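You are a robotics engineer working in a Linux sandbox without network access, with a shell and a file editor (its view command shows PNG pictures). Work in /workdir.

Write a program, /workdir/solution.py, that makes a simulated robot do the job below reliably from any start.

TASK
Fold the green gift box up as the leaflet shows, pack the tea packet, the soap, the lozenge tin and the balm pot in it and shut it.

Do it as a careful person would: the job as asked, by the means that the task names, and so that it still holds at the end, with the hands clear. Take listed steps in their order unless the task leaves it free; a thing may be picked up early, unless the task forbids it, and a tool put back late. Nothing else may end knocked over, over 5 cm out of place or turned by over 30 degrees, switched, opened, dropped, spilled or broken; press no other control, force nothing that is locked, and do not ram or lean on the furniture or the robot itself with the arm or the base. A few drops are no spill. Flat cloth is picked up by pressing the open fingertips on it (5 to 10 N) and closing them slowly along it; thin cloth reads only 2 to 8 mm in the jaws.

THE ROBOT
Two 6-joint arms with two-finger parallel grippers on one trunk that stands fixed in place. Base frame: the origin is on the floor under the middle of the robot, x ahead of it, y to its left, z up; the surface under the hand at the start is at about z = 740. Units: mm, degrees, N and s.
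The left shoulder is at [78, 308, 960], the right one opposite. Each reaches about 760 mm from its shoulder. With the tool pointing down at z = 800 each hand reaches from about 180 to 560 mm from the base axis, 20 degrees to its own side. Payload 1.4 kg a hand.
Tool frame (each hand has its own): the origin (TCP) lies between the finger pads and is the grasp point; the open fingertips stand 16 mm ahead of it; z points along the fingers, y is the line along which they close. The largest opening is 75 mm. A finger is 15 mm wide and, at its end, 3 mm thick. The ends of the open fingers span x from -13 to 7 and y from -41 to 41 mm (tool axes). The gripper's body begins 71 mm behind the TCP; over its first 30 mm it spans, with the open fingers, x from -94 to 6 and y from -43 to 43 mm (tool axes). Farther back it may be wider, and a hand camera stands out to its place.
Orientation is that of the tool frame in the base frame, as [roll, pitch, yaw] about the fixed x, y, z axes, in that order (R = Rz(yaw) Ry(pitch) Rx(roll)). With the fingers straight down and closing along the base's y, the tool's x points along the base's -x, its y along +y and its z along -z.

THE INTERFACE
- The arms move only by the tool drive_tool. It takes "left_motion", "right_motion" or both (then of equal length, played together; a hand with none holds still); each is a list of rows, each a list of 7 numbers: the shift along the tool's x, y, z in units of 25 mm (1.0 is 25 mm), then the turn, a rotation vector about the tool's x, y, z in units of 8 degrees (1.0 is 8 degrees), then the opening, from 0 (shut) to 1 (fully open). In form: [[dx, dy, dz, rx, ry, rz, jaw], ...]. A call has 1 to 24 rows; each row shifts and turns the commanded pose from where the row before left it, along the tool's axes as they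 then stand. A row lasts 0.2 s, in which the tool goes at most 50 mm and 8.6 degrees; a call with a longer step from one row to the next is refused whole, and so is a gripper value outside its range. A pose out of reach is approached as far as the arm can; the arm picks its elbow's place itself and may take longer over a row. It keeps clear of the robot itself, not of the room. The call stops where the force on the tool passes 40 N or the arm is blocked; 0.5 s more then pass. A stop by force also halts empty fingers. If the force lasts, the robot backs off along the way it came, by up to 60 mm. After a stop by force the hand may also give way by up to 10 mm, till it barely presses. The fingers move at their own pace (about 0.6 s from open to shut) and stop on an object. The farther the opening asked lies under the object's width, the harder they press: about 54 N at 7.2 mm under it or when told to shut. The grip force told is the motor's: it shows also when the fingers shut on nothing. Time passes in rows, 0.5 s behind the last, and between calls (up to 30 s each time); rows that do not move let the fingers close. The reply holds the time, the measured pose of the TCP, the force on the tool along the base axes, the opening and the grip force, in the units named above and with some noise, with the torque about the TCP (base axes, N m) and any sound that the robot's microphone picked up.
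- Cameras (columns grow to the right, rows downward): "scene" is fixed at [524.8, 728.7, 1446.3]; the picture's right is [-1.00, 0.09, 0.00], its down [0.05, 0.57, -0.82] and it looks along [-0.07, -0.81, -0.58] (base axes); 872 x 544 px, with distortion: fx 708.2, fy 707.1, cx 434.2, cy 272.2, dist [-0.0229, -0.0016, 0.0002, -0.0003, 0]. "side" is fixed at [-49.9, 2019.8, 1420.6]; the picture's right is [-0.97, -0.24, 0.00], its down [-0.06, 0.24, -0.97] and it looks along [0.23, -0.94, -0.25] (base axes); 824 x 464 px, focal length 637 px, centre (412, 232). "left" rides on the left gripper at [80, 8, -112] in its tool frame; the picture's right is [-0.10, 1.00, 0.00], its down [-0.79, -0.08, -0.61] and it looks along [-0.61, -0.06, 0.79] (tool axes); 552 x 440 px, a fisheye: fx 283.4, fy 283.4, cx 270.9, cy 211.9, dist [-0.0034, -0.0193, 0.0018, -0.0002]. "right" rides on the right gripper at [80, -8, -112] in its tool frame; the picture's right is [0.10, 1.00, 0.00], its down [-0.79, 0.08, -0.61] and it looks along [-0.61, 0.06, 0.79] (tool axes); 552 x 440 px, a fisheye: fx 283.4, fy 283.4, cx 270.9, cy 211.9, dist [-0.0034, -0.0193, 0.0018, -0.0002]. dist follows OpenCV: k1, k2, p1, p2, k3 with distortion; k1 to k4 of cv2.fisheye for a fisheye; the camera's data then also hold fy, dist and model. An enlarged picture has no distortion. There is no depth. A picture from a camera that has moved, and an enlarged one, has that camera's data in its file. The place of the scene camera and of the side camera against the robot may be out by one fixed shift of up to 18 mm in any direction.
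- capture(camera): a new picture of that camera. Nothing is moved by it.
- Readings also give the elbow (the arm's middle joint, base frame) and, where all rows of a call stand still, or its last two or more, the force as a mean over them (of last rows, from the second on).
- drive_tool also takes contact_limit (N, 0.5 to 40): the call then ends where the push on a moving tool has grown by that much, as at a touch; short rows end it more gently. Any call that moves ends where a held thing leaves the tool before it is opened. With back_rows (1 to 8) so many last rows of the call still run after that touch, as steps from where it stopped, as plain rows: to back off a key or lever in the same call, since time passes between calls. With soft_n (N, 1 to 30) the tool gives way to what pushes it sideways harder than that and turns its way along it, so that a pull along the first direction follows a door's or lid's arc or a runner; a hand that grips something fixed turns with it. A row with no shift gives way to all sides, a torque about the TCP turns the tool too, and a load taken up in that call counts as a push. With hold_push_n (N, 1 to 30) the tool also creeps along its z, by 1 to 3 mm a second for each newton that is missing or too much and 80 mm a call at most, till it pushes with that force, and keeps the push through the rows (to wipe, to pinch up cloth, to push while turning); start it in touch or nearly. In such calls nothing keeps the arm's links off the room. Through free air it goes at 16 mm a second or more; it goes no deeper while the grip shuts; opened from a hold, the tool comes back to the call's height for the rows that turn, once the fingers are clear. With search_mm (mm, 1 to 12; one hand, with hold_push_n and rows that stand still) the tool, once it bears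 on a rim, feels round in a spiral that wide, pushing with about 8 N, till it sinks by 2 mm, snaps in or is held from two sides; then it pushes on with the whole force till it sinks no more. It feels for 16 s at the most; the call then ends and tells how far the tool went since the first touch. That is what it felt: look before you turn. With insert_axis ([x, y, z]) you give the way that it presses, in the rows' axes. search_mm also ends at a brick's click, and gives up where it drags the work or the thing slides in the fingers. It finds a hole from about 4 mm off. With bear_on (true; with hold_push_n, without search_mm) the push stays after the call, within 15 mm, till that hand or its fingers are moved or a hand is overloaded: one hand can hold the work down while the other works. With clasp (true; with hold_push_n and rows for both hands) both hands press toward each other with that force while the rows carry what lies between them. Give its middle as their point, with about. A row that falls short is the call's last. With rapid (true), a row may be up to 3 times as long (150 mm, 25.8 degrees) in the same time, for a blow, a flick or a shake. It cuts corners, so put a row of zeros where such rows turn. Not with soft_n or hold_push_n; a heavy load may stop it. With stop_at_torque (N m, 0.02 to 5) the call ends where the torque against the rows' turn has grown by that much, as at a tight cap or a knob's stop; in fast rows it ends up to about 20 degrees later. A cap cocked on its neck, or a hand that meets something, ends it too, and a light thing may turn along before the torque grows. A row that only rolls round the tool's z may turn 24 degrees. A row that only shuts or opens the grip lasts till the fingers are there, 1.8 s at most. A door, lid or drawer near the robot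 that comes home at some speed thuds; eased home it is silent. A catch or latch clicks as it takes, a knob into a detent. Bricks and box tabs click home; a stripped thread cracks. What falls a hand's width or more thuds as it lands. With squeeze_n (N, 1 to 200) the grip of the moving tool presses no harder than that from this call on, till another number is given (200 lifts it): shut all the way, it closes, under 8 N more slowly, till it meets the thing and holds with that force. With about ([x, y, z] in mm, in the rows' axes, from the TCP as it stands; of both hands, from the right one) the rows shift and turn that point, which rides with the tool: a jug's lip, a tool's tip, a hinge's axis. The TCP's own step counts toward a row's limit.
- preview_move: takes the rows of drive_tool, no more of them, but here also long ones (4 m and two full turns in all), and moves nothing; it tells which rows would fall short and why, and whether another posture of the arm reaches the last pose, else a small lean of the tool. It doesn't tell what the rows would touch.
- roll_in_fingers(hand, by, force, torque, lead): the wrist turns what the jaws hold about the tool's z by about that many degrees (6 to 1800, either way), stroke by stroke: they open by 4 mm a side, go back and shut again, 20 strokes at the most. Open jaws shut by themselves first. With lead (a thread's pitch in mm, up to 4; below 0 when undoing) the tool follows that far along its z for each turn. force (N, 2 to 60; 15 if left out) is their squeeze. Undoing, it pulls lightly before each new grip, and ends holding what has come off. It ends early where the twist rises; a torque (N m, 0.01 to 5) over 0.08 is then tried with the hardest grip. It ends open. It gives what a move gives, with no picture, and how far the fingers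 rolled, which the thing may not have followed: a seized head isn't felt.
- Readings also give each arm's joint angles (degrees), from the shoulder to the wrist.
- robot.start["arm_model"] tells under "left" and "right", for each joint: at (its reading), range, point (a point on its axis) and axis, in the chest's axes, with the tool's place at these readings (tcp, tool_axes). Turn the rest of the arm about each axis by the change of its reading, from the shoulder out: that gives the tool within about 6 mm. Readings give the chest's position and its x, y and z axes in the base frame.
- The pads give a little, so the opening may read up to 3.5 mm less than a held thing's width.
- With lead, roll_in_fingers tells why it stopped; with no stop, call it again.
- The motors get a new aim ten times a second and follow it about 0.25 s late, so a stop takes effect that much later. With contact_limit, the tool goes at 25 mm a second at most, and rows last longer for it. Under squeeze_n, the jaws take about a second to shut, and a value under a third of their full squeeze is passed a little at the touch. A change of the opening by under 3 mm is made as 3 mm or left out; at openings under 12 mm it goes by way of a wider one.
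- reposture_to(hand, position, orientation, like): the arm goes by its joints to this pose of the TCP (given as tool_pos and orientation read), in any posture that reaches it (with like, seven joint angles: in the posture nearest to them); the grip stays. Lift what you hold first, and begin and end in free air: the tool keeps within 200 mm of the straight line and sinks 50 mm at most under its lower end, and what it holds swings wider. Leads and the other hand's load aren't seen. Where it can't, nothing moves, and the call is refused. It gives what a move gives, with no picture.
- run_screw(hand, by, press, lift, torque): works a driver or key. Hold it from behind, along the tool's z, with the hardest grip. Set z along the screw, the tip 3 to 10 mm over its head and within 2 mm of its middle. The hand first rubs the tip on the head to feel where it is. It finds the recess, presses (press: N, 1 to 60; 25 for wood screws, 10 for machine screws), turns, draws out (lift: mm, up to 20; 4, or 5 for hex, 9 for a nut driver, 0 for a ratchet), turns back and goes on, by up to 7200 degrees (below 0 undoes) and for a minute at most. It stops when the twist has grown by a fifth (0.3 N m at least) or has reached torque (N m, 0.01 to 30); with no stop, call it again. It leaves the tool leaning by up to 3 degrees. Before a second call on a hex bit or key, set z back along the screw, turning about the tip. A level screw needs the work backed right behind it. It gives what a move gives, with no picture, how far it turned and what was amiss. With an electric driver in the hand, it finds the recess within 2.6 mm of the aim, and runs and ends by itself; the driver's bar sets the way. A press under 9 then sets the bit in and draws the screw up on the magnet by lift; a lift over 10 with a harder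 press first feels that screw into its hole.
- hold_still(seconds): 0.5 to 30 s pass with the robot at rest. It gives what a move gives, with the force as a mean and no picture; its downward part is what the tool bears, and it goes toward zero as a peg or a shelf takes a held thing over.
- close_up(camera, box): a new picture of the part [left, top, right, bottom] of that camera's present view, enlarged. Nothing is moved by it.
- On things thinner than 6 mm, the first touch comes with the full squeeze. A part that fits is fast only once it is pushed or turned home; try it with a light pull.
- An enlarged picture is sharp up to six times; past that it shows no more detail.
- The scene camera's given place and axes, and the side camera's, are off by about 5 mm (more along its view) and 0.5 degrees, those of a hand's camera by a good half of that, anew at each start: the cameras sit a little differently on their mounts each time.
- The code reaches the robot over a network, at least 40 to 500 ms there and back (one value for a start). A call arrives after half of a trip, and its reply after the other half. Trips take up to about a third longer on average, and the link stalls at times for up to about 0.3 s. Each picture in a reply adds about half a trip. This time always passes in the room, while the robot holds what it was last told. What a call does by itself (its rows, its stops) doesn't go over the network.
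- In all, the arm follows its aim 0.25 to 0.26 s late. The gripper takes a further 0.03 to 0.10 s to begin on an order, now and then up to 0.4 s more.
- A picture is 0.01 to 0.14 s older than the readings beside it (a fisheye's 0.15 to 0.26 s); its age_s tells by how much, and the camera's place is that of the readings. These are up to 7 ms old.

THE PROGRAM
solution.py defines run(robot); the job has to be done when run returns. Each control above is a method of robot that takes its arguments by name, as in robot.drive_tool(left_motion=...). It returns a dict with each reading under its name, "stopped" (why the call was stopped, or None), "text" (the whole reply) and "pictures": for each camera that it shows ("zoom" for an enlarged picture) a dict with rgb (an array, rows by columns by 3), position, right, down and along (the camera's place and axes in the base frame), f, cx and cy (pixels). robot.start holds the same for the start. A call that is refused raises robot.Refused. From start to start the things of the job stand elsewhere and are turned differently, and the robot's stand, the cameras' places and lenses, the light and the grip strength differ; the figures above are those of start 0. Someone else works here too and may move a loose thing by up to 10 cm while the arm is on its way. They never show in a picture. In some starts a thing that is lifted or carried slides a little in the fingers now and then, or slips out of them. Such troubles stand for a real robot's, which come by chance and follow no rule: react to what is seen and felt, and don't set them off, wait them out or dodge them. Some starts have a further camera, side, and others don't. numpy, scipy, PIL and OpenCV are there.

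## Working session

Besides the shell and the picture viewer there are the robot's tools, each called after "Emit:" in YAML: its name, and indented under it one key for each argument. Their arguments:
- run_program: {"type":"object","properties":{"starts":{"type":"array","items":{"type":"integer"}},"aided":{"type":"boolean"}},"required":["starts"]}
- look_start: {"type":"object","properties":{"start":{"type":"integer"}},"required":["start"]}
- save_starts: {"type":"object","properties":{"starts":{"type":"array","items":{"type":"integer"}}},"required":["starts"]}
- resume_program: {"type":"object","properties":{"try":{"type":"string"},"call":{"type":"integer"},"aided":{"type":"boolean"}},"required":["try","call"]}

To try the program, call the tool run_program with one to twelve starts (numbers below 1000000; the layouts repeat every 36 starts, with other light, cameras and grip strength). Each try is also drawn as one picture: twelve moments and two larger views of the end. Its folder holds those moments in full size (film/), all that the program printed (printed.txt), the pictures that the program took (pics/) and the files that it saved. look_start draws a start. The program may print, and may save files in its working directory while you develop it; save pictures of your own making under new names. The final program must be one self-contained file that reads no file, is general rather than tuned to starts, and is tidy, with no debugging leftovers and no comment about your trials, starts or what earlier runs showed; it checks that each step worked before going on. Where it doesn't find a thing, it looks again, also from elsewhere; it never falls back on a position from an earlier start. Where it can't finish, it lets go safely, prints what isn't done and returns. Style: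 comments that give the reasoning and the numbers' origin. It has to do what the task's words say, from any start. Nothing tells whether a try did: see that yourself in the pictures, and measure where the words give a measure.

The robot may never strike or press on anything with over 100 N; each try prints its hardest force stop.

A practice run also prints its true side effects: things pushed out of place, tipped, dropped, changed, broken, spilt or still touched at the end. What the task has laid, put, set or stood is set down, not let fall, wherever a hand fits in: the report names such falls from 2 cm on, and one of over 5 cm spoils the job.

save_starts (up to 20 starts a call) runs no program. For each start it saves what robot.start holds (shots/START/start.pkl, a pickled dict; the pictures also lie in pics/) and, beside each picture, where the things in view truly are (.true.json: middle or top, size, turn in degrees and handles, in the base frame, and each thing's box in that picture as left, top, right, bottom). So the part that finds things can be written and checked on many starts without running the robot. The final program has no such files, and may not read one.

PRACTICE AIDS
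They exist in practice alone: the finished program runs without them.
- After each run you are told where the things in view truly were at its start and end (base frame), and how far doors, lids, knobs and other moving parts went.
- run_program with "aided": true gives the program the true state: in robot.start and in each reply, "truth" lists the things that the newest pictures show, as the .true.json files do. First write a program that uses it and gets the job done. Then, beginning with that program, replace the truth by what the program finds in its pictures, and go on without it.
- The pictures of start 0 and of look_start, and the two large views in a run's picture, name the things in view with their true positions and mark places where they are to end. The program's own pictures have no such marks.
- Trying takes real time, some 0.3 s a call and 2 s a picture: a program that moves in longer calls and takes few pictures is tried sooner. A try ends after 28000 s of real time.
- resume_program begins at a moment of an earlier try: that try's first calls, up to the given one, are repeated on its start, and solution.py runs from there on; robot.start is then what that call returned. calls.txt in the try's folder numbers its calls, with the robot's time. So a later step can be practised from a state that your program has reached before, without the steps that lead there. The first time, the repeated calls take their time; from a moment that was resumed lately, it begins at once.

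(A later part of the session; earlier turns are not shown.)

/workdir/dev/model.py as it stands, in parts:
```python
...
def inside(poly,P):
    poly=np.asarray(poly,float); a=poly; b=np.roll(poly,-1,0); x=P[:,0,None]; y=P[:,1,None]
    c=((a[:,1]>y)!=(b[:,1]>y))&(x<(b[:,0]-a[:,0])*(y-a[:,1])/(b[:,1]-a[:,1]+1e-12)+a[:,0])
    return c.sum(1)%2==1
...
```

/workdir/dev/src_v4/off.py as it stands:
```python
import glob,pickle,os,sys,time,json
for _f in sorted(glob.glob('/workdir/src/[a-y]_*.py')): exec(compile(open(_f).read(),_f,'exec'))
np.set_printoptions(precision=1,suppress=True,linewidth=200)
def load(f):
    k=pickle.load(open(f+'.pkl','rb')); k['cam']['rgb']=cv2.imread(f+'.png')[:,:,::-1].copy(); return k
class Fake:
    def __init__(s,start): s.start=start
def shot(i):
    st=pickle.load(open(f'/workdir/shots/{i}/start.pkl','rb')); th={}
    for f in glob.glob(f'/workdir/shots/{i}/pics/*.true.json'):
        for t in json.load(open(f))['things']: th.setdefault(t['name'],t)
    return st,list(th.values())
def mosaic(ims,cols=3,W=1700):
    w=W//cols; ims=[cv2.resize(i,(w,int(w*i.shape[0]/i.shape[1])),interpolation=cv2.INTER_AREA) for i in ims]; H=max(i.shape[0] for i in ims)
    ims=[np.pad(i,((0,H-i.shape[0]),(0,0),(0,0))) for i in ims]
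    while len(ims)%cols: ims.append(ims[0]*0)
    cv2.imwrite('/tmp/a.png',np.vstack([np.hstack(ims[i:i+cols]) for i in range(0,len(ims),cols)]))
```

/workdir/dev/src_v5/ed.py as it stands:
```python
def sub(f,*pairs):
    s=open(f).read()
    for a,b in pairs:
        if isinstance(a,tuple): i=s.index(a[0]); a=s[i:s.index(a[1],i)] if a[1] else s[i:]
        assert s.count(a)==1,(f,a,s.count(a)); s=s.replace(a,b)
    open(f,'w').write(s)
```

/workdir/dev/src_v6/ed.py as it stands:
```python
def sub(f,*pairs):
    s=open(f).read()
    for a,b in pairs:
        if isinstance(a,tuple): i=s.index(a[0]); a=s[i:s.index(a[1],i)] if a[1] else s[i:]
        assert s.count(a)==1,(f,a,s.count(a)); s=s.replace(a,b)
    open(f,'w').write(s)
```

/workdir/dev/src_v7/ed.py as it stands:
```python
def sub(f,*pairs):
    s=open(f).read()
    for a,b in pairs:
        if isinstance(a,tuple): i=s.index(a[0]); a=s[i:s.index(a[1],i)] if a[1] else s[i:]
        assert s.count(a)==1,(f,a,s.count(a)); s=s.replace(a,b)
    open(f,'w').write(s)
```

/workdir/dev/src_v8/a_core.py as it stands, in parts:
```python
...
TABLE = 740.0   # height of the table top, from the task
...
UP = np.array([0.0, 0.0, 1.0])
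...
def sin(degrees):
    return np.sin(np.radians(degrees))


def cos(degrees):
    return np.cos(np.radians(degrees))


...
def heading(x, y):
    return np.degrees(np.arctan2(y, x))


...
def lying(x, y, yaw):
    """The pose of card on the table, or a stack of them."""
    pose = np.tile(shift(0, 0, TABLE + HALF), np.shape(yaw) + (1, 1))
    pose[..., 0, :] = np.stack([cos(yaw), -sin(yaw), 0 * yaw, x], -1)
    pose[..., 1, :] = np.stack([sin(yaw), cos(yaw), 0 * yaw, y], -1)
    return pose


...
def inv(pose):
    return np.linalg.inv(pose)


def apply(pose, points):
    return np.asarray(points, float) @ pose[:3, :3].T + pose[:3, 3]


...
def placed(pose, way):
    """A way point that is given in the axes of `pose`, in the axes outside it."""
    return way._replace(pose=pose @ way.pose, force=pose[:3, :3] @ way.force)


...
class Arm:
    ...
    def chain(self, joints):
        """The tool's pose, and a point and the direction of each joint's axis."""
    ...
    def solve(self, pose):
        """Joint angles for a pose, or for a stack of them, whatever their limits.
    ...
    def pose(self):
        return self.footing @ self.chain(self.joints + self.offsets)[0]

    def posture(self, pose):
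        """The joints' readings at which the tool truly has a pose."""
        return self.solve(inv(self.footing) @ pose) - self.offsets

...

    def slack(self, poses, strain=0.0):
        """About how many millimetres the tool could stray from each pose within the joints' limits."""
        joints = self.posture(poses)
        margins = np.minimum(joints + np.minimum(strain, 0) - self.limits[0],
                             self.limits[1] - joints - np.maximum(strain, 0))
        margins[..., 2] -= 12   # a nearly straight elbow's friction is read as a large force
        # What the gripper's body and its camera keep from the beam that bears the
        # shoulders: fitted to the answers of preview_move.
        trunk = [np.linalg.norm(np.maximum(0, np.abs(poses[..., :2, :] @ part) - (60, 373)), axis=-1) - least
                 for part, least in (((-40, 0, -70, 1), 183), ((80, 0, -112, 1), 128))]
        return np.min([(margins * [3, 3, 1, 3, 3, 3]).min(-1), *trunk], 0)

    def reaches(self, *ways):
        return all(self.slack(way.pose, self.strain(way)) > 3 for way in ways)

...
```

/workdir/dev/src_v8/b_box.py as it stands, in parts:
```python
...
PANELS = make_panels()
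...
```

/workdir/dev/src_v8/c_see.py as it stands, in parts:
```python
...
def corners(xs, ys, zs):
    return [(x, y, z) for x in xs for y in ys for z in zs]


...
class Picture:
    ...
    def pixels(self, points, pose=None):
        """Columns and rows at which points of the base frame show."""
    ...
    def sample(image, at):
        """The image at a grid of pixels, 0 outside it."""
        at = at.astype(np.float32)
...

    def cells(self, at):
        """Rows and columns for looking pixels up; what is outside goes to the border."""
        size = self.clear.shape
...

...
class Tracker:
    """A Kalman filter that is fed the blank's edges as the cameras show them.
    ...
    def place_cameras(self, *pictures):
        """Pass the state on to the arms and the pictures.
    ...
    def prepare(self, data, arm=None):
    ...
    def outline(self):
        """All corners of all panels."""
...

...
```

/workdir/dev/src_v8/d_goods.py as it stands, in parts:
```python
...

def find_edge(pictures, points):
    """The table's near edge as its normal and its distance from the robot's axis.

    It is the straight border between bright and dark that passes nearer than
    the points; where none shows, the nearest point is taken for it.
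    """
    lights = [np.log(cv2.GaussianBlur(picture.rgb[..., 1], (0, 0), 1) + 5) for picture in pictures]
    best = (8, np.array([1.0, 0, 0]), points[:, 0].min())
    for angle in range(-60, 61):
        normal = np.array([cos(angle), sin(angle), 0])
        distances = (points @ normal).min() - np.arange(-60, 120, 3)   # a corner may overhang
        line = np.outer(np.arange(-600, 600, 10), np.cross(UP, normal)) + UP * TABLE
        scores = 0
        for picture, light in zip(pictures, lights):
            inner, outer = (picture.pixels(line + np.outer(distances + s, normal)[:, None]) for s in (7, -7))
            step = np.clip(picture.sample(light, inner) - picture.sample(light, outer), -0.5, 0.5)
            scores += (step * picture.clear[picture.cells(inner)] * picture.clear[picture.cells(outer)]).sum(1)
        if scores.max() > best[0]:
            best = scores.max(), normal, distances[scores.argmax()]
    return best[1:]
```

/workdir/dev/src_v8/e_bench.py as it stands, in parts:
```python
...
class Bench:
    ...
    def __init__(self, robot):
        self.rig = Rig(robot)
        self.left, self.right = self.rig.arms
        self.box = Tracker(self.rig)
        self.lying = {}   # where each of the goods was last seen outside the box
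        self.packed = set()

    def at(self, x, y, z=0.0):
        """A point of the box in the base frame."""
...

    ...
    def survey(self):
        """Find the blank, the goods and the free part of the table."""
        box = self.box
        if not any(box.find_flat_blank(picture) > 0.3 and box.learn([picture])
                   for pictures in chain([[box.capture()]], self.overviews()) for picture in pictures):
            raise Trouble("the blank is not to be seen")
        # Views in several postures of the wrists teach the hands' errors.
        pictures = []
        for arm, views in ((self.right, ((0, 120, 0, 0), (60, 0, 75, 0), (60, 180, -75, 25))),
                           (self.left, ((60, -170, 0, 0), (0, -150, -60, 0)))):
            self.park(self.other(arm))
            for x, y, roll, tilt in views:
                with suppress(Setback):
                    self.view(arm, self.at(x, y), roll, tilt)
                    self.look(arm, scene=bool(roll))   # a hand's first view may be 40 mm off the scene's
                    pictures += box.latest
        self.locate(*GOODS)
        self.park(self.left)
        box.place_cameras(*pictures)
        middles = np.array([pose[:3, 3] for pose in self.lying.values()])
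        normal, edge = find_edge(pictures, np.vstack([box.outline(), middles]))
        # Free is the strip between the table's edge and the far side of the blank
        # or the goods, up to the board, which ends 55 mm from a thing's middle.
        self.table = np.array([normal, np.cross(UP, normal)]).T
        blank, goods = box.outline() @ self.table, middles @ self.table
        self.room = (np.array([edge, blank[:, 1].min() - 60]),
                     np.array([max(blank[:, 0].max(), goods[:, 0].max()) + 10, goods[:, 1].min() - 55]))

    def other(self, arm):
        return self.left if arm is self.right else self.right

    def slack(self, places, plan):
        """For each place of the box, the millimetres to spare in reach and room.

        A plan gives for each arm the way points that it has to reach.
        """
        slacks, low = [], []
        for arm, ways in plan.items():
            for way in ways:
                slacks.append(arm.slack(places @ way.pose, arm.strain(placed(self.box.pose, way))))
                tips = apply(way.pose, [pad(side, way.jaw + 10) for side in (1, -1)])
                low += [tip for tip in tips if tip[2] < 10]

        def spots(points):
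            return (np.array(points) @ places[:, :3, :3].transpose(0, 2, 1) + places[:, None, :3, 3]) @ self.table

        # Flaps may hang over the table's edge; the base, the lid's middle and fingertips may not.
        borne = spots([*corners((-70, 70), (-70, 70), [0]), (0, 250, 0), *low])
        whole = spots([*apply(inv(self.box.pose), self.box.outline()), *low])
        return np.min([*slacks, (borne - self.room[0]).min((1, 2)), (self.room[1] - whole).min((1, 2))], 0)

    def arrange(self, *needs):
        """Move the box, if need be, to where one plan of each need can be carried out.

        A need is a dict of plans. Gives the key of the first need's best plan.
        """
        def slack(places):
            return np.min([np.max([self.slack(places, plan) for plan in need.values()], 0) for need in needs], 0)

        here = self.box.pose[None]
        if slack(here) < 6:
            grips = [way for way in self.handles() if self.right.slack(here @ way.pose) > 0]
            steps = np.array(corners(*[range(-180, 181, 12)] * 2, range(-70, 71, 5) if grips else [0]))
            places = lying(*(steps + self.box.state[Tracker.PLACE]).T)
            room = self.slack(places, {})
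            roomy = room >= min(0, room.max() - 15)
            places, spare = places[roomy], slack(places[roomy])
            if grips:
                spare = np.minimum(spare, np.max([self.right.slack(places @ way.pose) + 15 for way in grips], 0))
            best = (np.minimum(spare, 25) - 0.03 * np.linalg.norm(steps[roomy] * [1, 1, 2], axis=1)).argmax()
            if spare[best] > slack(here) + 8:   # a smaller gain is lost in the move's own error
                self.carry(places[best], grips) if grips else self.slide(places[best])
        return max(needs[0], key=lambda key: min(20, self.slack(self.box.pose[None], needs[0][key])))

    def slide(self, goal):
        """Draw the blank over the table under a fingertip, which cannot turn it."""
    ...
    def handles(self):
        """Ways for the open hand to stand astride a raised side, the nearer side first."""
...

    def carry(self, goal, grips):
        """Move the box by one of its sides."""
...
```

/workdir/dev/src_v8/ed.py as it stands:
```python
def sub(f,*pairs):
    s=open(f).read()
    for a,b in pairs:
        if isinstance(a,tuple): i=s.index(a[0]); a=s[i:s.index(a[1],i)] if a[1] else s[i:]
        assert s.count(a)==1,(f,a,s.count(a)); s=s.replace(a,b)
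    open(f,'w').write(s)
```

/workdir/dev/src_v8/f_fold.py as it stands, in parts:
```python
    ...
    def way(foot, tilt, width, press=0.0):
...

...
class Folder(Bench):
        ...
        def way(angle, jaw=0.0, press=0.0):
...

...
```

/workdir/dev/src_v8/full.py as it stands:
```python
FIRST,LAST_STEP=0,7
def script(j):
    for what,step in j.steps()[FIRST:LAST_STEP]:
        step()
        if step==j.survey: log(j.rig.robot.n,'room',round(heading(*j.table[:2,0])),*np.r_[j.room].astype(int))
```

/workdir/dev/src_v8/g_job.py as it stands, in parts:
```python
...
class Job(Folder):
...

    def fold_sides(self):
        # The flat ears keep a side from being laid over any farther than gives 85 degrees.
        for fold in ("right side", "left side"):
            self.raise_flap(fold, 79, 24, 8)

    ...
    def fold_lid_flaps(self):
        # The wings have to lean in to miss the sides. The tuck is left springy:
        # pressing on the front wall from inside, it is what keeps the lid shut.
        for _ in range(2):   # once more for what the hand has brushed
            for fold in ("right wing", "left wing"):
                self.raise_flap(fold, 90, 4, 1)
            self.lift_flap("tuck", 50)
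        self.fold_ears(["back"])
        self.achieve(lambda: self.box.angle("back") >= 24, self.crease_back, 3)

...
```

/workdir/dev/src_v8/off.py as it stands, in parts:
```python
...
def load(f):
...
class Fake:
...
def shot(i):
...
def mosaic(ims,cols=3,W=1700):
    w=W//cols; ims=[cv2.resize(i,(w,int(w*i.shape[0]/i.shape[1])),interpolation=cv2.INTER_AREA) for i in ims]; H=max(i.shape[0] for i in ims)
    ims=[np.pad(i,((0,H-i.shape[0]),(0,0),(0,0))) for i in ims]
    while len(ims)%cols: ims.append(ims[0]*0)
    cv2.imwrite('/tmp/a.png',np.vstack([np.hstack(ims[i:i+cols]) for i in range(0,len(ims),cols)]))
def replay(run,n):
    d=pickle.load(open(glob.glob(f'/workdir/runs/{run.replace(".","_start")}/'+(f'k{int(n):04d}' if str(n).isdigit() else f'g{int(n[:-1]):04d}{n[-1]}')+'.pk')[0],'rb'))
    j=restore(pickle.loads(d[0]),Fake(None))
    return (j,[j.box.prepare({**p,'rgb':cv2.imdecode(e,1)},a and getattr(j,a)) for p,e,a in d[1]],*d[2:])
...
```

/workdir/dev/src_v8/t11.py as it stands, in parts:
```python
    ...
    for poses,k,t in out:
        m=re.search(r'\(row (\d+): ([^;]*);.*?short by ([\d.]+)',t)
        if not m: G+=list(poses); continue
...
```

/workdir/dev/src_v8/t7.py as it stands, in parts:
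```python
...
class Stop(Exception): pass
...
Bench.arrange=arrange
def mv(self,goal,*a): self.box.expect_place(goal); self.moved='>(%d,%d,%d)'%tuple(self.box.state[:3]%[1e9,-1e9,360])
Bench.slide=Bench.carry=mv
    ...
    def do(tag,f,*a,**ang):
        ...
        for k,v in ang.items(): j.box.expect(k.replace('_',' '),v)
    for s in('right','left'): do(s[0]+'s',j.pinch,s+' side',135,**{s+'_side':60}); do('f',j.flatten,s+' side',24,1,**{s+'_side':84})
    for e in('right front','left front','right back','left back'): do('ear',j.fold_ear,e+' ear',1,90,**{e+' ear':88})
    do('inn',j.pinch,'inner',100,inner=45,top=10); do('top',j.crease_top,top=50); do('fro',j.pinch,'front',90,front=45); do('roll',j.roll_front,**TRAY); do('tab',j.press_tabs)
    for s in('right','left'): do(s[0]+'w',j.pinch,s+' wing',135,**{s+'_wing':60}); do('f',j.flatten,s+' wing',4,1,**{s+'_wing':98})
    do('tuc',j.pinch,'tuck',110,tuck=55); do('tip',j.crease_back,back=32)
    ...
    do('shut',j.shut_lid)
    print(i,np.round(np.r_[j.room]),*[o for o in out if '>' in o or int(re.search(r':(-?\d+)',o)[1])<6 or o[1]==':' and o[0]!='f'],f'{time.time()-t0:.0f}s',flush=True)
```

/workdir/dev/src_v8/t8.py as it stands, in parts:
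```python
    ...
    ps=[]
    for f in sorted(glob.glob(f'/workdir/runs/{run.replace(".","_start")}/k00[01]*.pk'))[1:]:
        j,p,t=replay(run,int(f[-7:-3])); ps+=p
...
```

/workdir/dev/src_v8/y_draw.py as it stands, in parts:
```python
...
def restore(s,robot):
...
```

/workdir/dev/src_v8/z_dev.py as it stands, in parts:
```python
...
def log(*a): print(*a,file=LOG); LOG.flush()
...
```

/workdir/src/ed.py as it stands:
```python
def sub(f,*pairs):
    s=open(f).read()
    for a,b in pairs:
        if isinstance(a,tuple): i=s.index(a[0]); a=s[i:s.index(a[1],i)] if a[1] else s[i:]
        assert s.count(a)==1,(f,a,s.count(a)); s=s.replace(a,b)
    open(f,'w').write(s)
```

Emit:
run_program:
  starts: [56]
  aided: true

```text
start 56: the program ran to its end; ended at 304 s after 1502 calls; force stops 0; side effects: none; picture: runs/074_start56/film.png
truly, at the start (base frame, mm): green gift box middle [286.0, -210.0, 741.0], turned -178.0 degrees; tea packet middle [242.0, 127.0, 758.0], turned -115.0 degrees; green gift box inside top [286.0, -212.0, 742.0], turned -178.0 degrees; soap middle [285.0, 213.0, 758.0], turned -115.0 degrees; lozenge tin middle [360.0, 175.0, 757.0], turned -115.0 degrees; balm pot middle [317.0, 90.0, 757.0], turned -117.0 degrees; goods board middle [301.0, 151.0, 744.0], turned -117.0 degrees; green gift box wall top middle [282.0, -83.0, 741.0], turned to -0.0 degrees (shut 90.0, open 0.0); green gift box front wall middle [283.0, -110.0, 741.0], turned to -0.0 degrees (shut 90.0, open 0.0); green gift box inner wall middle [282.0, -56.0, 741.0], turned to -0.0 degrees (shut 90.0, open 0.0); yellow t-shirt middle [532.0, 212.0, 774.0], its own corners (two of the hem, then the upper outer ends) [[471.0, 215.0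, 742.0], [529.0, 215.0, 741.0], [557.0, 116.0, 741.0], [495.0, 286.0, 741.0]], the middle of its top edge [614.0, 190.0, 742.0], 19% lying open; green gift box right front ear middle [173.0, -111.0, 741.0], turned to -0.0 degrees (shut 90.0, open 0.0); green gift box left front ear middle [393.0, -105.0, 741.0], turned to -0.0 degrees (shut 90.0, open 0.0); green gift box right side middle [175.0, -213.0, 741.0], turned to 0.0 degrees (shut 90.0, open 0.0); green gift box left side middle [397.0, -207.0, 741.0], turned to 0.0 degrees (shut 90.0, open 0.0); green gift box back wall middle [289.0, -310.0, 741.0], turned to -0.0 degrees (shut 90.0, open 0.0)
truly, at the end (base frame, mm): green gift box middle [286.0, -210.0, 741.0], turned -178.0 degrees; tea packet middle [242.0, 127.0, 758.0], turned -115.0 degrees; green gift box inside top [286.0, -212.0, 742.0], turned -178.0 degrees; soap middle [285.0, 213.0, 758.0], turned -115.0 degrees; lozenge tin middle [360.0, 175.0, 757.0], turned -115.0 degrees; balm pot middle [317.0, 90.0, 757.0], turned -117.0 degrees; green gift box left side middle [397.0, -207.0, 741.0], turned to 0.0 degrees (shut 90.0, open 0.0); green gift box left back ear middle [399.0, -306.0, 741.0], turned to 0.0 degrees (shut 90.0, open 0.0); leaflet middle [563.0, -320.0, 873.0], turned -92.0 degrees; green gift box left front ear middle [393.0, -105.0, 741.0], turned to -0.0 degrees (shut 90.0, open 0.0); green gift box back wall middle [289.0, -310.0, 741.0], turned to -0.0 degrees (shut 90.0, open 0.0); green gift box left lid wing middle [393.0, -406.0, 741.0], turned to 0.0 degrees (shut 90.0, open 0.0); green gift box front wall middle [283.0, -110.0, 741.0], turned to -0.0 degrees (shut 90.0, open 0.0); green gift box lid middle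 [292.0, -406.0, 741.0], turned to 0.0 degrees (shut 90.0, open 0.0); green gift box wall top middle [282.0, -83.0, 741.0], turned to -0.0 degrees (shut 90.0, open 0.0); green gift box inner wall middle [282.0, -56.0, 741.0], turned to -0.0 degrees (shut 90.0, open 0.0)
truly, parts that move: green gift box wall top turns from 90 (shut) to 0 (open) degrees: -0 at the start, -0 to -0 on the way, -0 at the end; green gift box front wall turns from 90 (shut) to 0 (open) degrees: -0 at the start, -0 to -0 on the way, -0 at the end; green gift box inner wall turns from 90 (shut) to 0 (open) degrees: -0 at the start, -0 to -0 on the way, -0 at the end; green gift box right front ear turns from 90 (shut) to 0 (open) degrees: -0 at the start, -0 to -0 on the way, -0 at the end; green gift box left front ear turns from 90 (shut) to 0 (open) degrees: -0 at the start, -0 to -0 on the way, -0 at the end; green gift box right side turns from 90 (shut) to 0 (open) degrees: 0 at the start, 0 to 0 on the way, 0 at the end; green gift box left side turns from 90 (shut) to 0 (open) degrees: 0 at the start, 0 to 0 on the way, 0 at the end; green gift box back wall turns from 90 (shut) to 0 (open) degrees: -0 at the start, -0 to -0 on the way, -0 at the end
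```

```bash
cd /workdir/src && cat > t16.py <<'E'
from off import *
from collections import Counter
D=pickle.load(open('../runs/074_start56/prev.pk','rb'))
for k,v in Counter(re.sub(r'-?\d+\.?\d*(?= mm| deg|,|\])','#',t)[:230] for q,t in D).most_common(9): print(v,k)
E
python3 t16.py
```

```text
1028 every row is in reach
82 right hand would fall short: row 1 (row 1: joint 4 at its end (1 is at the shoulder); short by # mm and # degrees; another posture of the arm reaches the last pose)
80 right hand would fall short: row 2 (row 2: the arm would meet the robot's body; short by # mm and # degrees; no clear posture reaches the last pose from here; it does with the tool turned by [#, #, #] degrees about the base axes)
63 right hand would fall short: row 2 (row 2: the arm would meet the robot's body; short by # mm and # degrees; no clear posture reaches the last pose from here)
56 right hand would fall short: row 1 (row 1: the arm can't take that pose from this posture; short by # mm and # degrees; another posture of the arm reaches the last pose)
46 right hand would fall short: row 1 (row 1: the arm is stretched; short by # mm and # degrees; another posture of the arm reaches the last pose)
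43 right hand would fall short: row #, 2 (row 1: the arm can't take that pose from this posture; short by # mm and # degrees; another posture of the arm reaches the last pose)
39 right hand would fall short: row #, 2 (row 1: joint 4 at its end (1 is at the shoulder); short by # mm and # degrees; another posture of the arm reaches the last pose)
26 right hand would fall short: row #, 2 (row 1: joint 6 at its end (1 is at the shoulder); short by # mm and # degrees; another posture of the arm reaches the last pose)
```

```bash
cd /workdir/src && cat > t16.py <<'E'
from off import *
from scipy.optimize import minimize
D=pickle.load(open('../runs/074_start56/prev.pk','rb')); a=Job(Fake(shot(20)[0])).right
S=[]
for q,t in D:
    if 'every row' in t: y=0
    elif "robot's body" in t: y=float(re.search(r'short by ([\d.]+)',t)[1])+.1
    else: continue
    P,pts,_=a.chain(q); S.append((y,P,pts,q))
y=np.array([s[0] for s in S]); P=np.array([s[1] for s in S]); pts=np.array([s[2] for s in S]); Q=np.array([s[3] for s in S])
old=np.min([np.linalg.norm(np.maximum(0, np.abs(P[..., :2, :] @ part) - (60, 373)), axis=-1) - least for part, least in (((-40, 0, -70, 1), 183), ((80, 0, -112, 1), 128))],0)
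print(len(y),(y>0).sum(),'missed',((y>0)&(old>0)).sum(),'false',((y==0)&(old<0)).sum(), a.cross,a.links)
im=np.full((900,1500,3),255,np.uint8)
for k,(p,c) in enumerate([(pts[:,3],0),(P[:,:3]@np.r_[a.cross,1],1),(P[:,:3]@(-40,0,-70,1),2)]):
    for v,b,o in zip(p,y,old):
        col=((0,0,255) if o>0 else (0,170,255)) if b else ((0,160,0) if o>0 else (255,0,0))
        cv2.circle(im,(int(500*c+(150-v[1])*.65),int(440-v[0]*1.2)),2,col,-1); cv2.circle(im,(int(500*c+v[0]*1.2),int(890-(v[2]-740)*1.1)),2,col,-1)
    for x in (100,200,300): cv2.putText(im,str(x),(500*c,int(444-x*1.2)),0,.4,0); cv2.putText(im,str(x),(int(500*c+x*1.2-10),895),0,.4,0); cv2.putText(im,str(x+700),(500*c,int(894-(x-40)*1.1)),0,.4,0)
    for v in (0,-200,-400): cv2.putText(im,str(v),(int(500*c+(150-v)*.65-10),440),0,.4,0)
cv2.imwrite('/tmp/a.png',im)
E
python3 t16.py
```

```text
1172 144 missed 6 false 250 [ -44.    -0.1 -166.3] (np.float64(263.9648082604954), np.float64(252.30840255528554), np.float64(74.02069186958443))
```

View /tmp/a.png

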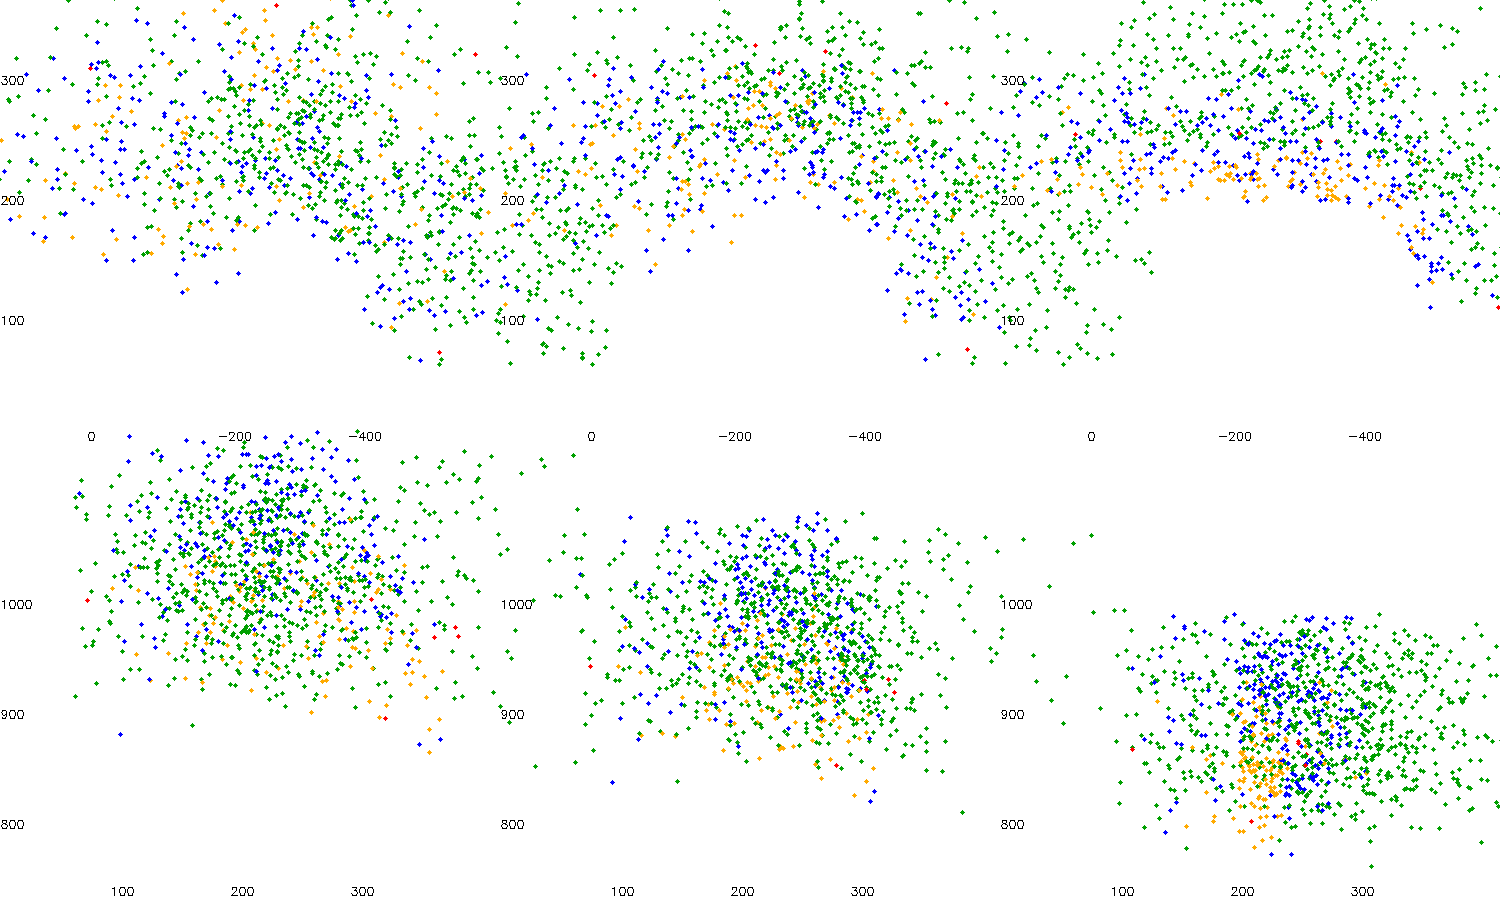

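```bash
cd /workdir/src && sed -i '/^im=np.full/,$d' t16.py && cat >> t16.py <<'E'
J=Job(Fake(shot(20)[0]))
R=[(J.left,[66,60,64,34,121,58])]+[(a,q) for q in([10,-17,150,43,89,68],[40,-10,136,54,88,-4],[43,24,135,0,110,99],[44,28,138,-19,111,98],[47,32,116,17,104,81],[47,34,115,8,102,81],[48,26,128,11,111,105],[55,-8,136,51,88,0],[10,-17,144,42,86,-12],[44,-7,137,39,82,-5],[-4,-20,153,44,88,72])]
RP=np.array([m.chain(np.array(q)+.5*np.sign(q))[0] for m,q in R])
print('slack at stops',[int(m.slack(p)) for (m,q),p in zip(R,RP)]); print((RP[:,:3]@(-40,0,-70,1)).astype(int).tolist())
def dist(v,P):
    def d(p,r):
        c=P[:,:3]@np.r_[p,1]; return np.linalg.norm(np.maximum(0,np.abs(c)-v[:3]),axis=1)-r
    return np.array([d(v[3:6],v[6]),d(v[7:10],v[10])])
def loss(v):
    d=dist(v,P).min(0); return np.minimum(np.logaddexp(0,np.where(y>0,d,-d)/3),4).sum()+np.abs(dist(v,RP[1:]).min(0)).sum()/3
best=None
for k in range(25):
    v0=np.r_[100,373,820,-40,0,-70,130,80,0,-112,80]+np.random.randn(11)*20
    r=minimize(loss,v0,method='Powell'); r=minimize(loss,r.x,method='Nelder-Mead',options=dict(maxfev=4000))
    if best is None or r.fun<best.fun: best=r
v=best.x; d=dist(v,P).min(0); print(best.fun,v,'missed',np.sort(d[(y>0)&(d>0)]),'false',np.sort(d[(y==0)&(d<0)])); print(dist(v,RP))
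E
timeout 550 python3 t16.py
```

```text
1172 144 missed 6 false 250 [ -44.    -0.1 -166.3] (np.float64(263.9648082604954), np.float64(252.30840255528554), np.float64(74.02069186958443))
slack at stops [8, -28, -61, 27, 24, 36, 47, 34, -79, -47, -43, -29]
[[318, -174, 849], [226, -264, 918], [210, -168, 953], [317, -96, 835], [330, -78, 827], [330, -34, 839], [346, -12, 837], [305, -69, 839], [175, -126, 947], [255, -258, 944], [221, -123, 942], [213, -305, 913]]
187.24145114620015 [ 129.4  390.7  839.8  -30.1    2.4  -59.2  106.2  165.6  -74.1 -157.1   -0.9] missed [ 0.4  0.9  0.9  0.9  0.9  0.9  0.9  0.9  0.9  1.3  1.8  2.3  3.4  4.3  4.7  4.9  5.8  6.5  7.   8.4  8.5  8.9  9.6 13.  14.7 21.3 22.4 24.  25.  28.7 37.6 42.9 42.9 62.5] false [-33.3 -23.8 -12.7 -10.3  -9.9  -9.7  -6.5  -6.1  -4.6  -4.6  -4.6  -4.5  -2.5  -2.   -1.7  -1.7  -1.6  -1.3  -1.1  -0.9  -0.2]
[[ 81.1   9.7  19.8  84.8  99.4  92.2 108.9  72.3  -2.2  43.3  17.9  -0. ]
 [  0.9 159.1 201.3   1.4  13.4  11.8   1.4   0.9 191.5 151.8 141.7 160.7]]
```

```bash
cd /workdir/src && python3 - <<'E'
from ed import sub
sub('t16.py',("np.abs(dist(v,RP[1:]).min(0)).sum()/3","np.square((v[7:10]-(80,-8,-112))/15).sum()+np.square((v[3:6]-(-40,0,-70))/20).sum()"),("range(25)","range(12)"))
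E
cat >> t16.py <<'E'
for k in np.flatnonzero((y>0)&(d>10)|(y==0)&(d<-10)): print(int(y[k]),int(d[k]),Q[k].astype(int),(P[k,:3]@(-40,0,-70,1)).astype(int),(P[k,:3]@(80,0,-112,1)).astype(int),(P[k,:3]@(0,0,16,1)).astype(int))
E
timeout 550 python3 t16.py | tail -n +4
```

```text
98.75474653620367 [ 162.7  420.   846.7  -32.2    2.   -57.4   72.3   82.2   -4.5 -113.3   18.9] missed [ 0.   0.4  1.   1.8  1.8  2.1  3.4  3.6  3.9  4.6  5.1  6.6  6.6  6.9  7.3  8.3  8.8  9.4 11.2 28.8 56.3] false [-33.5 -23.5 -10.   -8.4  -8.1  -6.1  -5.7  -5.2  -4.8  -4.4  -3.6  -2.6  -2.4  -1.9  -1.1  -1.1  -0.6  -0.   -0. ]
[[ 84.5  13.2  30.7  86.9 101.7  94.9 111.6  74.3  15.9  48.4  25.8   3.3]
 [ 12.6  94.  132.2  58.8  68.7  38.4  53.2  48.3 123.6  97.6  95.2  94.1]]
0 -23 [ 39  60 103  62  51  18] [226 -82 772] [ 194 -105  893] [132 -78 758]
48 28 [ -80   26  117   78   65 -110] [ 131 -514  911] [  17 -559  877] [ 124 -462  832]
0 -33 [ -2  27 136  67 115 -90] [ 200 -350  875] [ 267 -443  929] [ 150 -422  837]
14 11 [ 15   3 135  65  67 -94] [ 217 -222  927] [ 256 -342  917] [ 183 -235  839]
113 56 [-86  15 145 -16  70   2] [ 110 -617  867] [  93 -496  830] [ 141 -630  778]
```

```bash
cd /workdir/src && grep -n "\.slack(" [a-h]_*.py | grep strain; python3 - <<'E'
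from ed import sub
sub('a_core.py',
('''    def slack(self, poses, strain=0.0):
        """About how many millimetres the tool could stray from each pose within the joints' limits."""
        joints = self.posture(poses)
''','''    def slack(self, poses, load=None):
        """About how many millimetres the tool could stray from each pose within the arm's limits.

        These bind the command, which under the force of a way point `load` lies beyond the pose.
        """
        joints, strain = self.posture(poses), 0.0
        if load:
            strain, bent = self.strain(load), self.solve(load.pose)
            poses = poses @ inv(self.chain(bent)[0]) @ self.chain(bent + strain)[0]
'''),
('self.slack(way.pose, self.strain(way))','self.slack(way.pose, way)'))
sub('e_bench.py',('arm.slack(places @ way.pose, arm.strain(placed(self.box.pose, way)))','arm.slack(places @ way.pose, placed(self.box.pose, way))'),
('''        # or the goods, up to the board, which ends 55 mm from a thing's middle.
''','''        # or the goods, up to the board, which ends 55 mm from a thing's middle.
        # The other way, the table runs on bare for over 300 mm.
'''),('blank[:, 1].min() - 60','blank[:, 1].min() - 280'))
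sub('g_job.py',('''    def fold_sides(self):''','''    def pair(self, flap):
        """A pair of flaps, the right one first unless the trunk is in the way of that."""
        # Once the far flap stands, the blank can go farther off.
        return [f"right {flap}", f"left {flap}"][::1 if self.at(*PANELS[f"right {flap}"].hinge)[0] > 260 else -1]

    def fold_sides(self):'''),('for fold in ("right side", "left side"):','for fold in self.pair("side"):'),('for fold in ("right wing", "left wing"):','for fold in self.pair("wing"):'))
sub('t7.py',("for s in('right','left'): do(s[0]+'s'","for s in[p.split()[0] for p in j.pair('side')]: do(s[0]+'s'"),("for s in('right','left'): do(s[0]+'w'","for s in[p.split()[0] for p in j.pair('wing')]: do(s[0]+'w'"))
E
timeout 500 python3 t7.py 20 32 | cut -c1-800
```

```text
a_core.py:268:        return all(self.slack(way.pose, self.strain(way)) > 3 for way in ways)
e_bench.py:203:                slacks.append(arm.slack(places @ way.pose, arm.strain(placed(self.box.pose, way))))
20 [ 119. -793.  445.   51.] rs:-25>(329,-179,171) f:0 ear:-0 ear:27>(281,-287,176) ear:-7>(305,-467,171) ear:25>(257,-431,156) inn:-2>(281,-563,161) top:5>(245,-575,146) fro:13>(257,-575,141) roll:-101>(233,-395,161) lw:-2>(293,-431,141) f:11>(293,-479,136) rw:-34>(293,-503,141) f:-25 tip:13>(281,-551,131) t:13r8 s:13r30 l:7r30 b:13r15 shut:-99>(305,-371,176) 3s
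32 [ 111. -466.  490.  363.] rs:14>(312,-136,110) ear:6>(276,-64,170) ear:-41>(372,-160,130) ear:12>(252,-76,170) inn:26>(288,-112,120) fro:25>(312,-88,115) roll:-6>(336,-76,150) tab:25>(288,-112,145) lw:7>(372,-64,145) f:12>(384,-64,145) rw:-6>(468,-112,130) f:0 tuc:-36>(324,-16,175) tip:-4>(324,-4,185) t:28>(312,-16,215)l15 s:28l22 l:28l30 b:28r30 shut:14>(324,-16,195) 3s
```

```bash
cd /workdir/src && python3 - <<'E'
from ed import sub
sub('d_goods.py',(('def find_edge',None),'''def find_border(pictures, mix, points, angles, gaps):
    """The straight line on the table at which its wood ends, as (nx, ny, 0, -distance); or None.

    The wood is the higher in that `mix` of the colours' logarithms. The line's
    normal has one of the angles, and one of the gaps parts it from the points.
    """
    tones = [np.log(cv2.GaussianBlur(picture.rgb, (0, 0), 1) + 5) @ np.float32(mix) for picture in pictures]
    best = (8, None)   # as much as 160 mm of a clear border in one picture
    for angle in angles:
        normal = np.array([cos(angle), sin(angle), 0])
        distances = (points @ normal).min() - gaps
        line = np.outer(np.arange(-600, 600, 10), np.cross(UP, normal)) + UP * TABLE
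        scores = 0
        for picture, tone in zip(pictures, tones):
            inner, outer = (picture.pixels(line + np.outer(distances + s, normal)[:, None]) for s in (7, -7))
            step = np.clip(picture.sample(tone, inner) - picture.sample(tone, outer), -0.5, 0.5)
            scores += (step * picture.clear[picture.cells(inner)] * picture.clear[picture.cells(outer)]).sum(1)
        if scores.max() > best[0]:
            best = scores.max(), np.r_[normal, -distances[scores.argmax()]]
    return best[1]


def find_room(pictures, blank, goods):
    """The free part of the table about the blank's corners and the goods' middles.

    Gives the lines at which the table ends, and those at which something stands on it.
    """
    def line(normal, points, beyond):
        return np.r_[normal, beyond - (points @ normal).min()]

    # The floor is darker than the table; a corner of the blank may hang over.
    both = np.vstack([blank, goods])
    edge = find_border(pictures, (0, 1, 0), both, range(-60, 61), np.arange(-60, 120, 3))
    edge = line(np.eye(3)[0], both, 0) if edge is None else edge
    # The leaflet stands about opposite, and is less red.
    leaflet = find_border(pictures, (1, 0, -1), blank, heading(*-edge[:2]) + np.arange(-20, 21), np.arange(9, 220, 3))
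    leaflet = line(-edge[:3], both, 10) if leaflet is None else leaflet - (0, 0, 0, 10)
    # On the left the board ends 55 mm from a thing's middle; on the right the table is bare for 300 mm.
    left = np.cross(UP, edge[:3])
    return np.array([edge, line(left, blank, 280)]), np.array([leaflet, line(-left, goods[[(goods @ left).argmin()]], -55)])


'''))
sub('e_bench.py',
(('''        middles = np.array([pose''','''    def other('''),'''        self.rims, self.bounds = find_room(pictures, box.outline(), np.array([*self.lying.values()])[:, :3, 3])

'''),
(('''        def spots(points):''','''    def arrange'''),'''        def inside(points, lines):
            return (lines @ places @ np.c_[points, np.ones(len(points))].T).min((1, 2))

        # Flaps may hang over the table's edge; the base, the lid's middle and fingertips may not.
        return np.min([*slacks, inside([*corners((-70, 70), (-70, 70), [0]), (0, 250, 0), *low], self.rims),
                       inside([*apply(inv(self.box.pose), self.box.outline()), *low], self.bounds)], 0)

'''),
('''        self.packed = set()
''','''        self.packed = set()
        self.rims = self.bounds = None   # the lines round the free part of the table
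'''))
sub('full.py',("round(heading(*j.table[:2,0])),*np.r_[j.room].astype(int))","[(round(heading(*l[:2])),round(l[3])) for l in (*j.rims,*j.bounds)])"))
sub('t7.py',("np.round(np.r_[j.room])","[(round(heading(*l[:2])),round(l[3])) for l in (*j.rims,*j.bounds)]"))
E
cat > t17.py <<'E'
# room lines from the survey pictures of runs
from off import *
ims=[]
for run in sys.argv[1:]:
    d='/workdir/runs/'+run.replace('.','_start'); ks=[int(f[-7:-3]) for f in sorted(glob.glob(d+'/k00[01]*.pk'))]; n0=min(int(f.split('_')[-1][:-3]) for f in glob.glob(d+'/ck_*'))
    j=restore(pickle.load(open(d+f'/ck_{n0}.pk','rb')),Fake(None)); ps=[]
    for k in ks[1:]:
        if k<=n0: ps+=[j.box.prepare({**p,'rgb':cv2.imdecode(e,1)},a and getattr(j,a)) for p,e,a in pickle.load(open(d+f'/k{k:04d}.pk','rb'))[1]]; c=replay(run,k)[1]
        for p,q in zip(ps[-len(c):],c): p.clear=q.clear
    j.box.place_cameras(*ps); R=np.vstack(find_room(ps,j.box.outline(),np.array([*j.lying.values()])[:,:3,3]))
    x,y=np.meshgrid(np.arange(900,50,-3.5),np.arange(300,-750,-3.5),indexing='ij'); G=np.stack([x,y,0*x+TABLE],-1); im=np.zeros(x.shape+(3,)); w=1e-3
    for p in ps: at=p.pixels(G); c=p.clear[p.cells(at)][...,None]*1.; im+=p.sample(p.rgb,at)*c; w=w+c
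    im=np.uint8(im/w)[:,:,::-1].copy(); im[np.abs(G@R[:,:3].T+R[:,3]).min(-1)<1.8]=(0,255,255); cv2.putText(im,run,(2,12),0,.45,(0,255,255)); ims.append(im)
mosaic(ims,6,1800)
E
time python3 t17.py 073.{56,62,63,64,65,66,67,68,69,70,71,77} 071.{57,58,59,60,61,74} 069.{50,51,52,53,54,55}
```

```text
real	0m25.925s
user	0m25.675s
sys	0m0.376s
```

View /tmp/a.png

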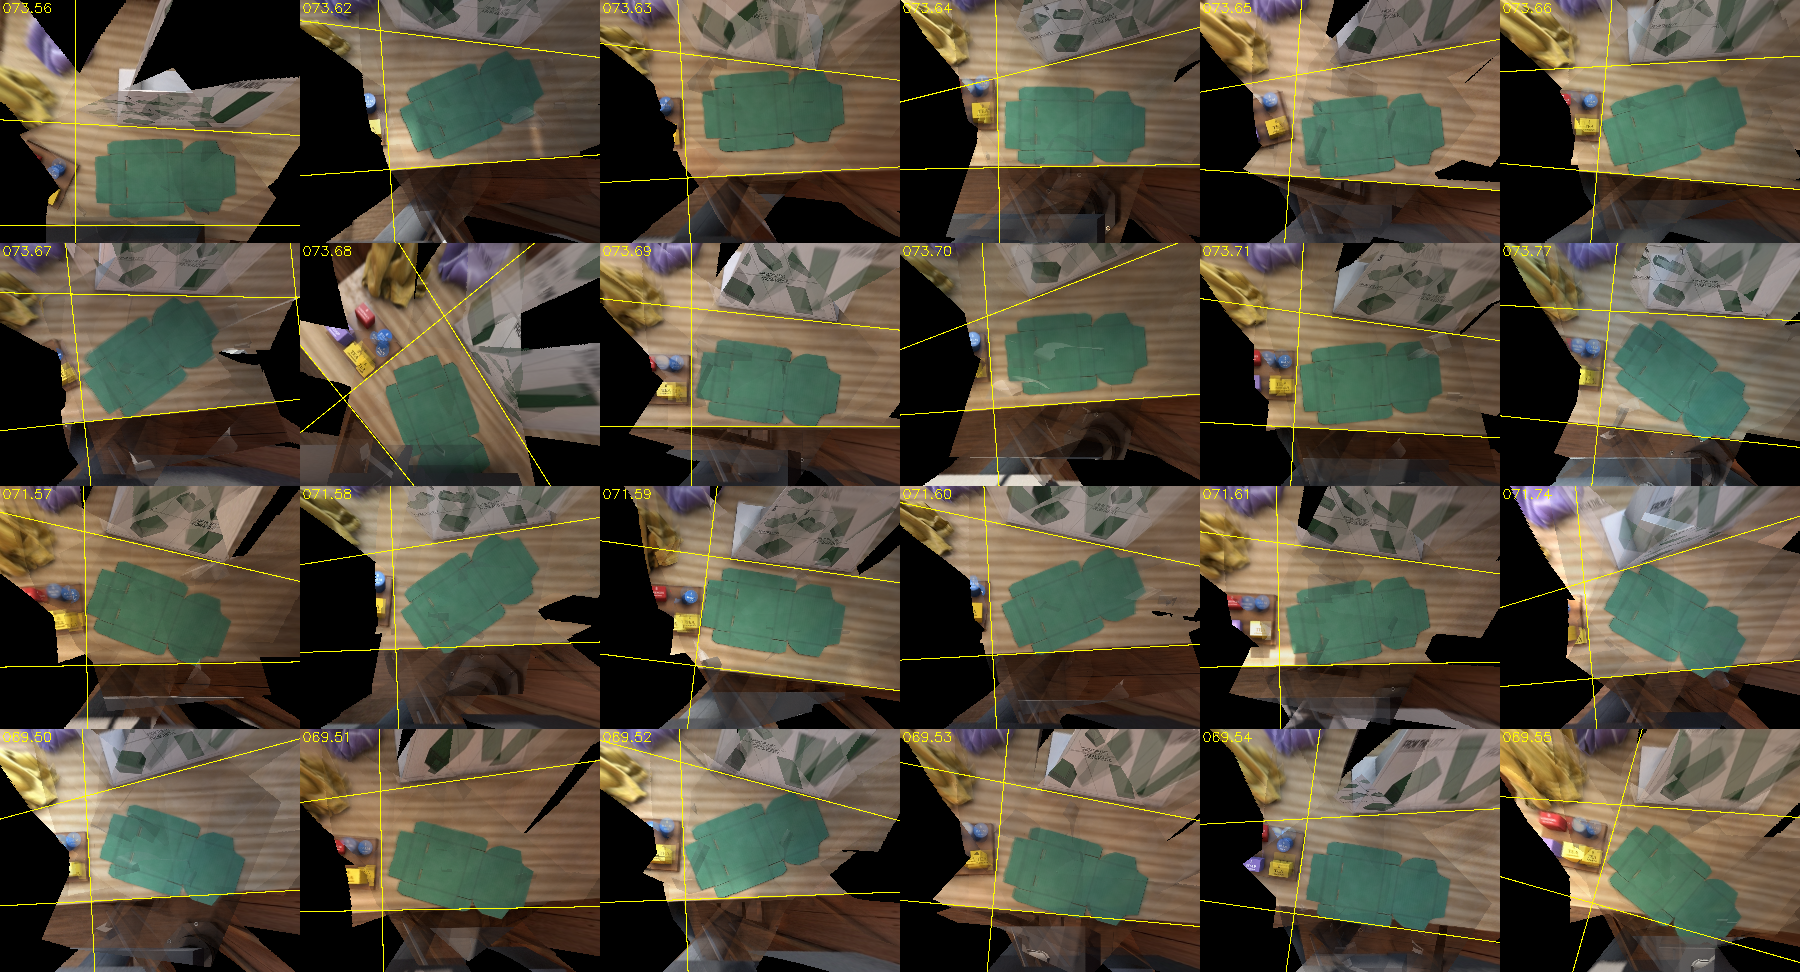

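```bash
cd /workdir/src && python3 - <<'E'
from ed import sub
sub('d_goods.py',('np.arange(-20, 21)','np.arange(-25, 26)'))
sub('e_bench.py',
(('''        here = self.box.pose[None]
        if slack(here) < 6:''','''        return max(needs[0]'''),'''        for least in (6, -3):   # a second move where the first has fallen short
            here = self.box.pose[None]
            if slack(here) >= least:
                break
            grips = [way for way in self.handles() if self.right.slack(here @ way.pose) > 0]
            steps = np.array(corners(*[range(-180, 181, 12)] * 2, range(-70, 71, 5) if grips else [0]))
            places = lying(*(steps + self.box.state[Tracker.PLACE]).T)
            room = self.slack(places, {})
            roomy = room >= min(0, room.max() - 15)
            places, spare = places[roomy], slack(places[roomy])
            if grips:
                spare = np.minimum(spare, np.max([self.right.slack(places @ way.pose) + 15 for way in grips], 0))
            best = (np.minimum(spare, 25) - 0.03 * np.linalg.norm(steps[roomy] * [1, 1, 2], axis=1)).argmax()
            if spare[best] < slack(here) + 8:   # a smaller gain is lost in the move's own error
                break
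            self.carry(places[best], grips) if grips else self.slide(places[best])
'''))
sub('t7.py',("self.moved='>(","self.moved+='>("))
E
timeout 500 python3 t7.py 20 32 | cut -c1-900
```

```text
20 [(-3, -119), (87, 793), (177, 470), (-93, 51)] rs:-4>(353,-191,171) f:12>(341,-191,171) ear:25>(281,-263,181) ear:7>(329,-443,171) roll:2>(329,-263,166) rw:-6>(377,-95,176) f:0 tuc:13>(329,-275,181) tip:14>(353,-275,176) t:23>(341,-131,171)r8 s:22l22 l:23l8 b:28r15 shut:16>(341,-167,181) 4s
32 [(-50, -111), (40, 466), (124, 510), (-140, 363)] rs:26>(324,-172,110) ear:19>(288,-124,100) ear:13>(276,-76,170) ear:-0>(312,-4,215) inn:11>(312,-136,145) top:25>(336,-160,110) roll:6>(348,-88,150) tab:25>(300,-124,145) lw:18>(300,-16,215) tuc:16>(300,-4,220) tip:11>(348,-4,220) t:11l15 s:11l22 l:11l30 b:11r30 shut:25>(336,-52,195) 2s
```

```bash
cd /workdir/src && for a in "64 330 356" "64 541 600" "70 830 860" "77 686 705"; do set -- $a; ./l2 073.$1 $2 $3 | cut -c1-210 | grep -v "^end"; done; echo; grep -h "force on t\|stopped in" ../runs/073_start6[23569]/log.txt | grep NOTE | cut -c1-200;  grep -E "^8(3[6-9]|4|5).* look" ../runs/073_start70/log.txt | sed -E 's/ (rs|ls|rfe|lfe|rbe|lbe|fro|top|inn):[0-9]+//g'
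```

```text
== 073_start64
330  look l  125/125 422 -187 184  
347  NOTE stopped in row 2 (left hand):  at 59 N J 57 59 68 31 121 56
354  look rs  426/466 417 -174 185  ERR fro:-14 
354 roll_front | 416 -177 185  TAB -68.9 -0.22

== 073_start64
541  look rs  332/407 429 -164 189  
543  look r  127/132 429 -164 189  
554  look rs  250/285 394 -124 178  
541 carry 392,-127,178 | 391 -126 178
557  look tea packet 30 [0.65, 0.61, 0.61, 0.65, 0.61, 0.3] [4. 6.] 1
565  look r  209/267 395 -124 178  
570  NOTE stopped in row 5 (right hand):  at 40 N J 31 23 137 -5 106 27
541 pack tea packet !! stopped in row 5 (right hand): the force on t
586  look rs  280/336 394 -124 178  
590  look tea packet 380 [0.47, 0.46, 0.23, 0.38, 0.43, 0.32, 0.17, 0.18, 0.14] [1.3 2.6] -1
594  look tea packet 30 [0.67, 0.57, 0.62, 0.67, 0.57, 0.32] [2.9 7.9] -0
586 pack tea packet | 389 -128 180 bac:30

== 073_start70
836  look ls  285/364 428 -127 183  
838  look s  154/189 427 -126 183  ERR bac:-37 lid:-51 lbe:-8 
846  look l  204/216 427 -126 183  ERR tuc:11 lbe:-8 
838 shut_lid !! the box is not as it was seen before
853  look rs  366/449 430 -127 183  ERR tuc:-40 rw:-15 lbe:-8 

== 073_start77
687  look ls  191/232 367 -163 181  
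689  look s FAILED 0/0 367 -163 181  
690  look s FAILED 0/0 367 -163 181  
697  look rs  329/414 367 -162 181  ERR rbe:-6 
704  look rs  308/396 367 -162 181  ERR rbe:-7 rw:-12 lbe:-8 

68  NOTE stopped in row 7 (right hand):  at 42 N J 11 64 64 83 95 -94
88  NOTE stopped in row 4 (right hand):  at 40 N J 8 73 38 69 89 -84
358  NOTE stopped in row 2 (left hand):  at 40 N J 60 58 69 31 123 56
318  NOTE stopped in row 2 (left hand):  at 40 N J 60 58 70 26 122 54
297  NOTE stopped in row 2 (right hand): the held thing left the tool; the commanded pose is now the measured one
339  NOTE stopped in row 2 (left hand):  at 40 N J 61 60 67 30 121 54
122  NOTE stopped in row 10 (right hand):  at 40 N J 4 29 142 -32 96 95
573  NOTE stopped in row 2 (right hand): the held thing left the tool; the commanded pose is now the measured one
84  look rs  458/499 480 -232 185  # rfe:-4
836  look ls  285/364 428 -127 183  # bac:84 lid:95 tuc:85 rw:96 lw:99
838  look s  154/189 427 -126 183  ERR bac:-37 lid:-51 lbe:-8 # bac:51 lid:44 tuc:97 rw:96 lw:99
846  look l  204/216 427 -126 183  ERR tuc:11 lbe:-8 # bac:85 lid:94 tuc:97 rw:96 lw:99
853  look rs  366/449 430 -127 183  ERR tuc:-40 rw:-15 lbe:-8 # bac:85 lid:94 tuc:46 rw:83 lw:99
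```

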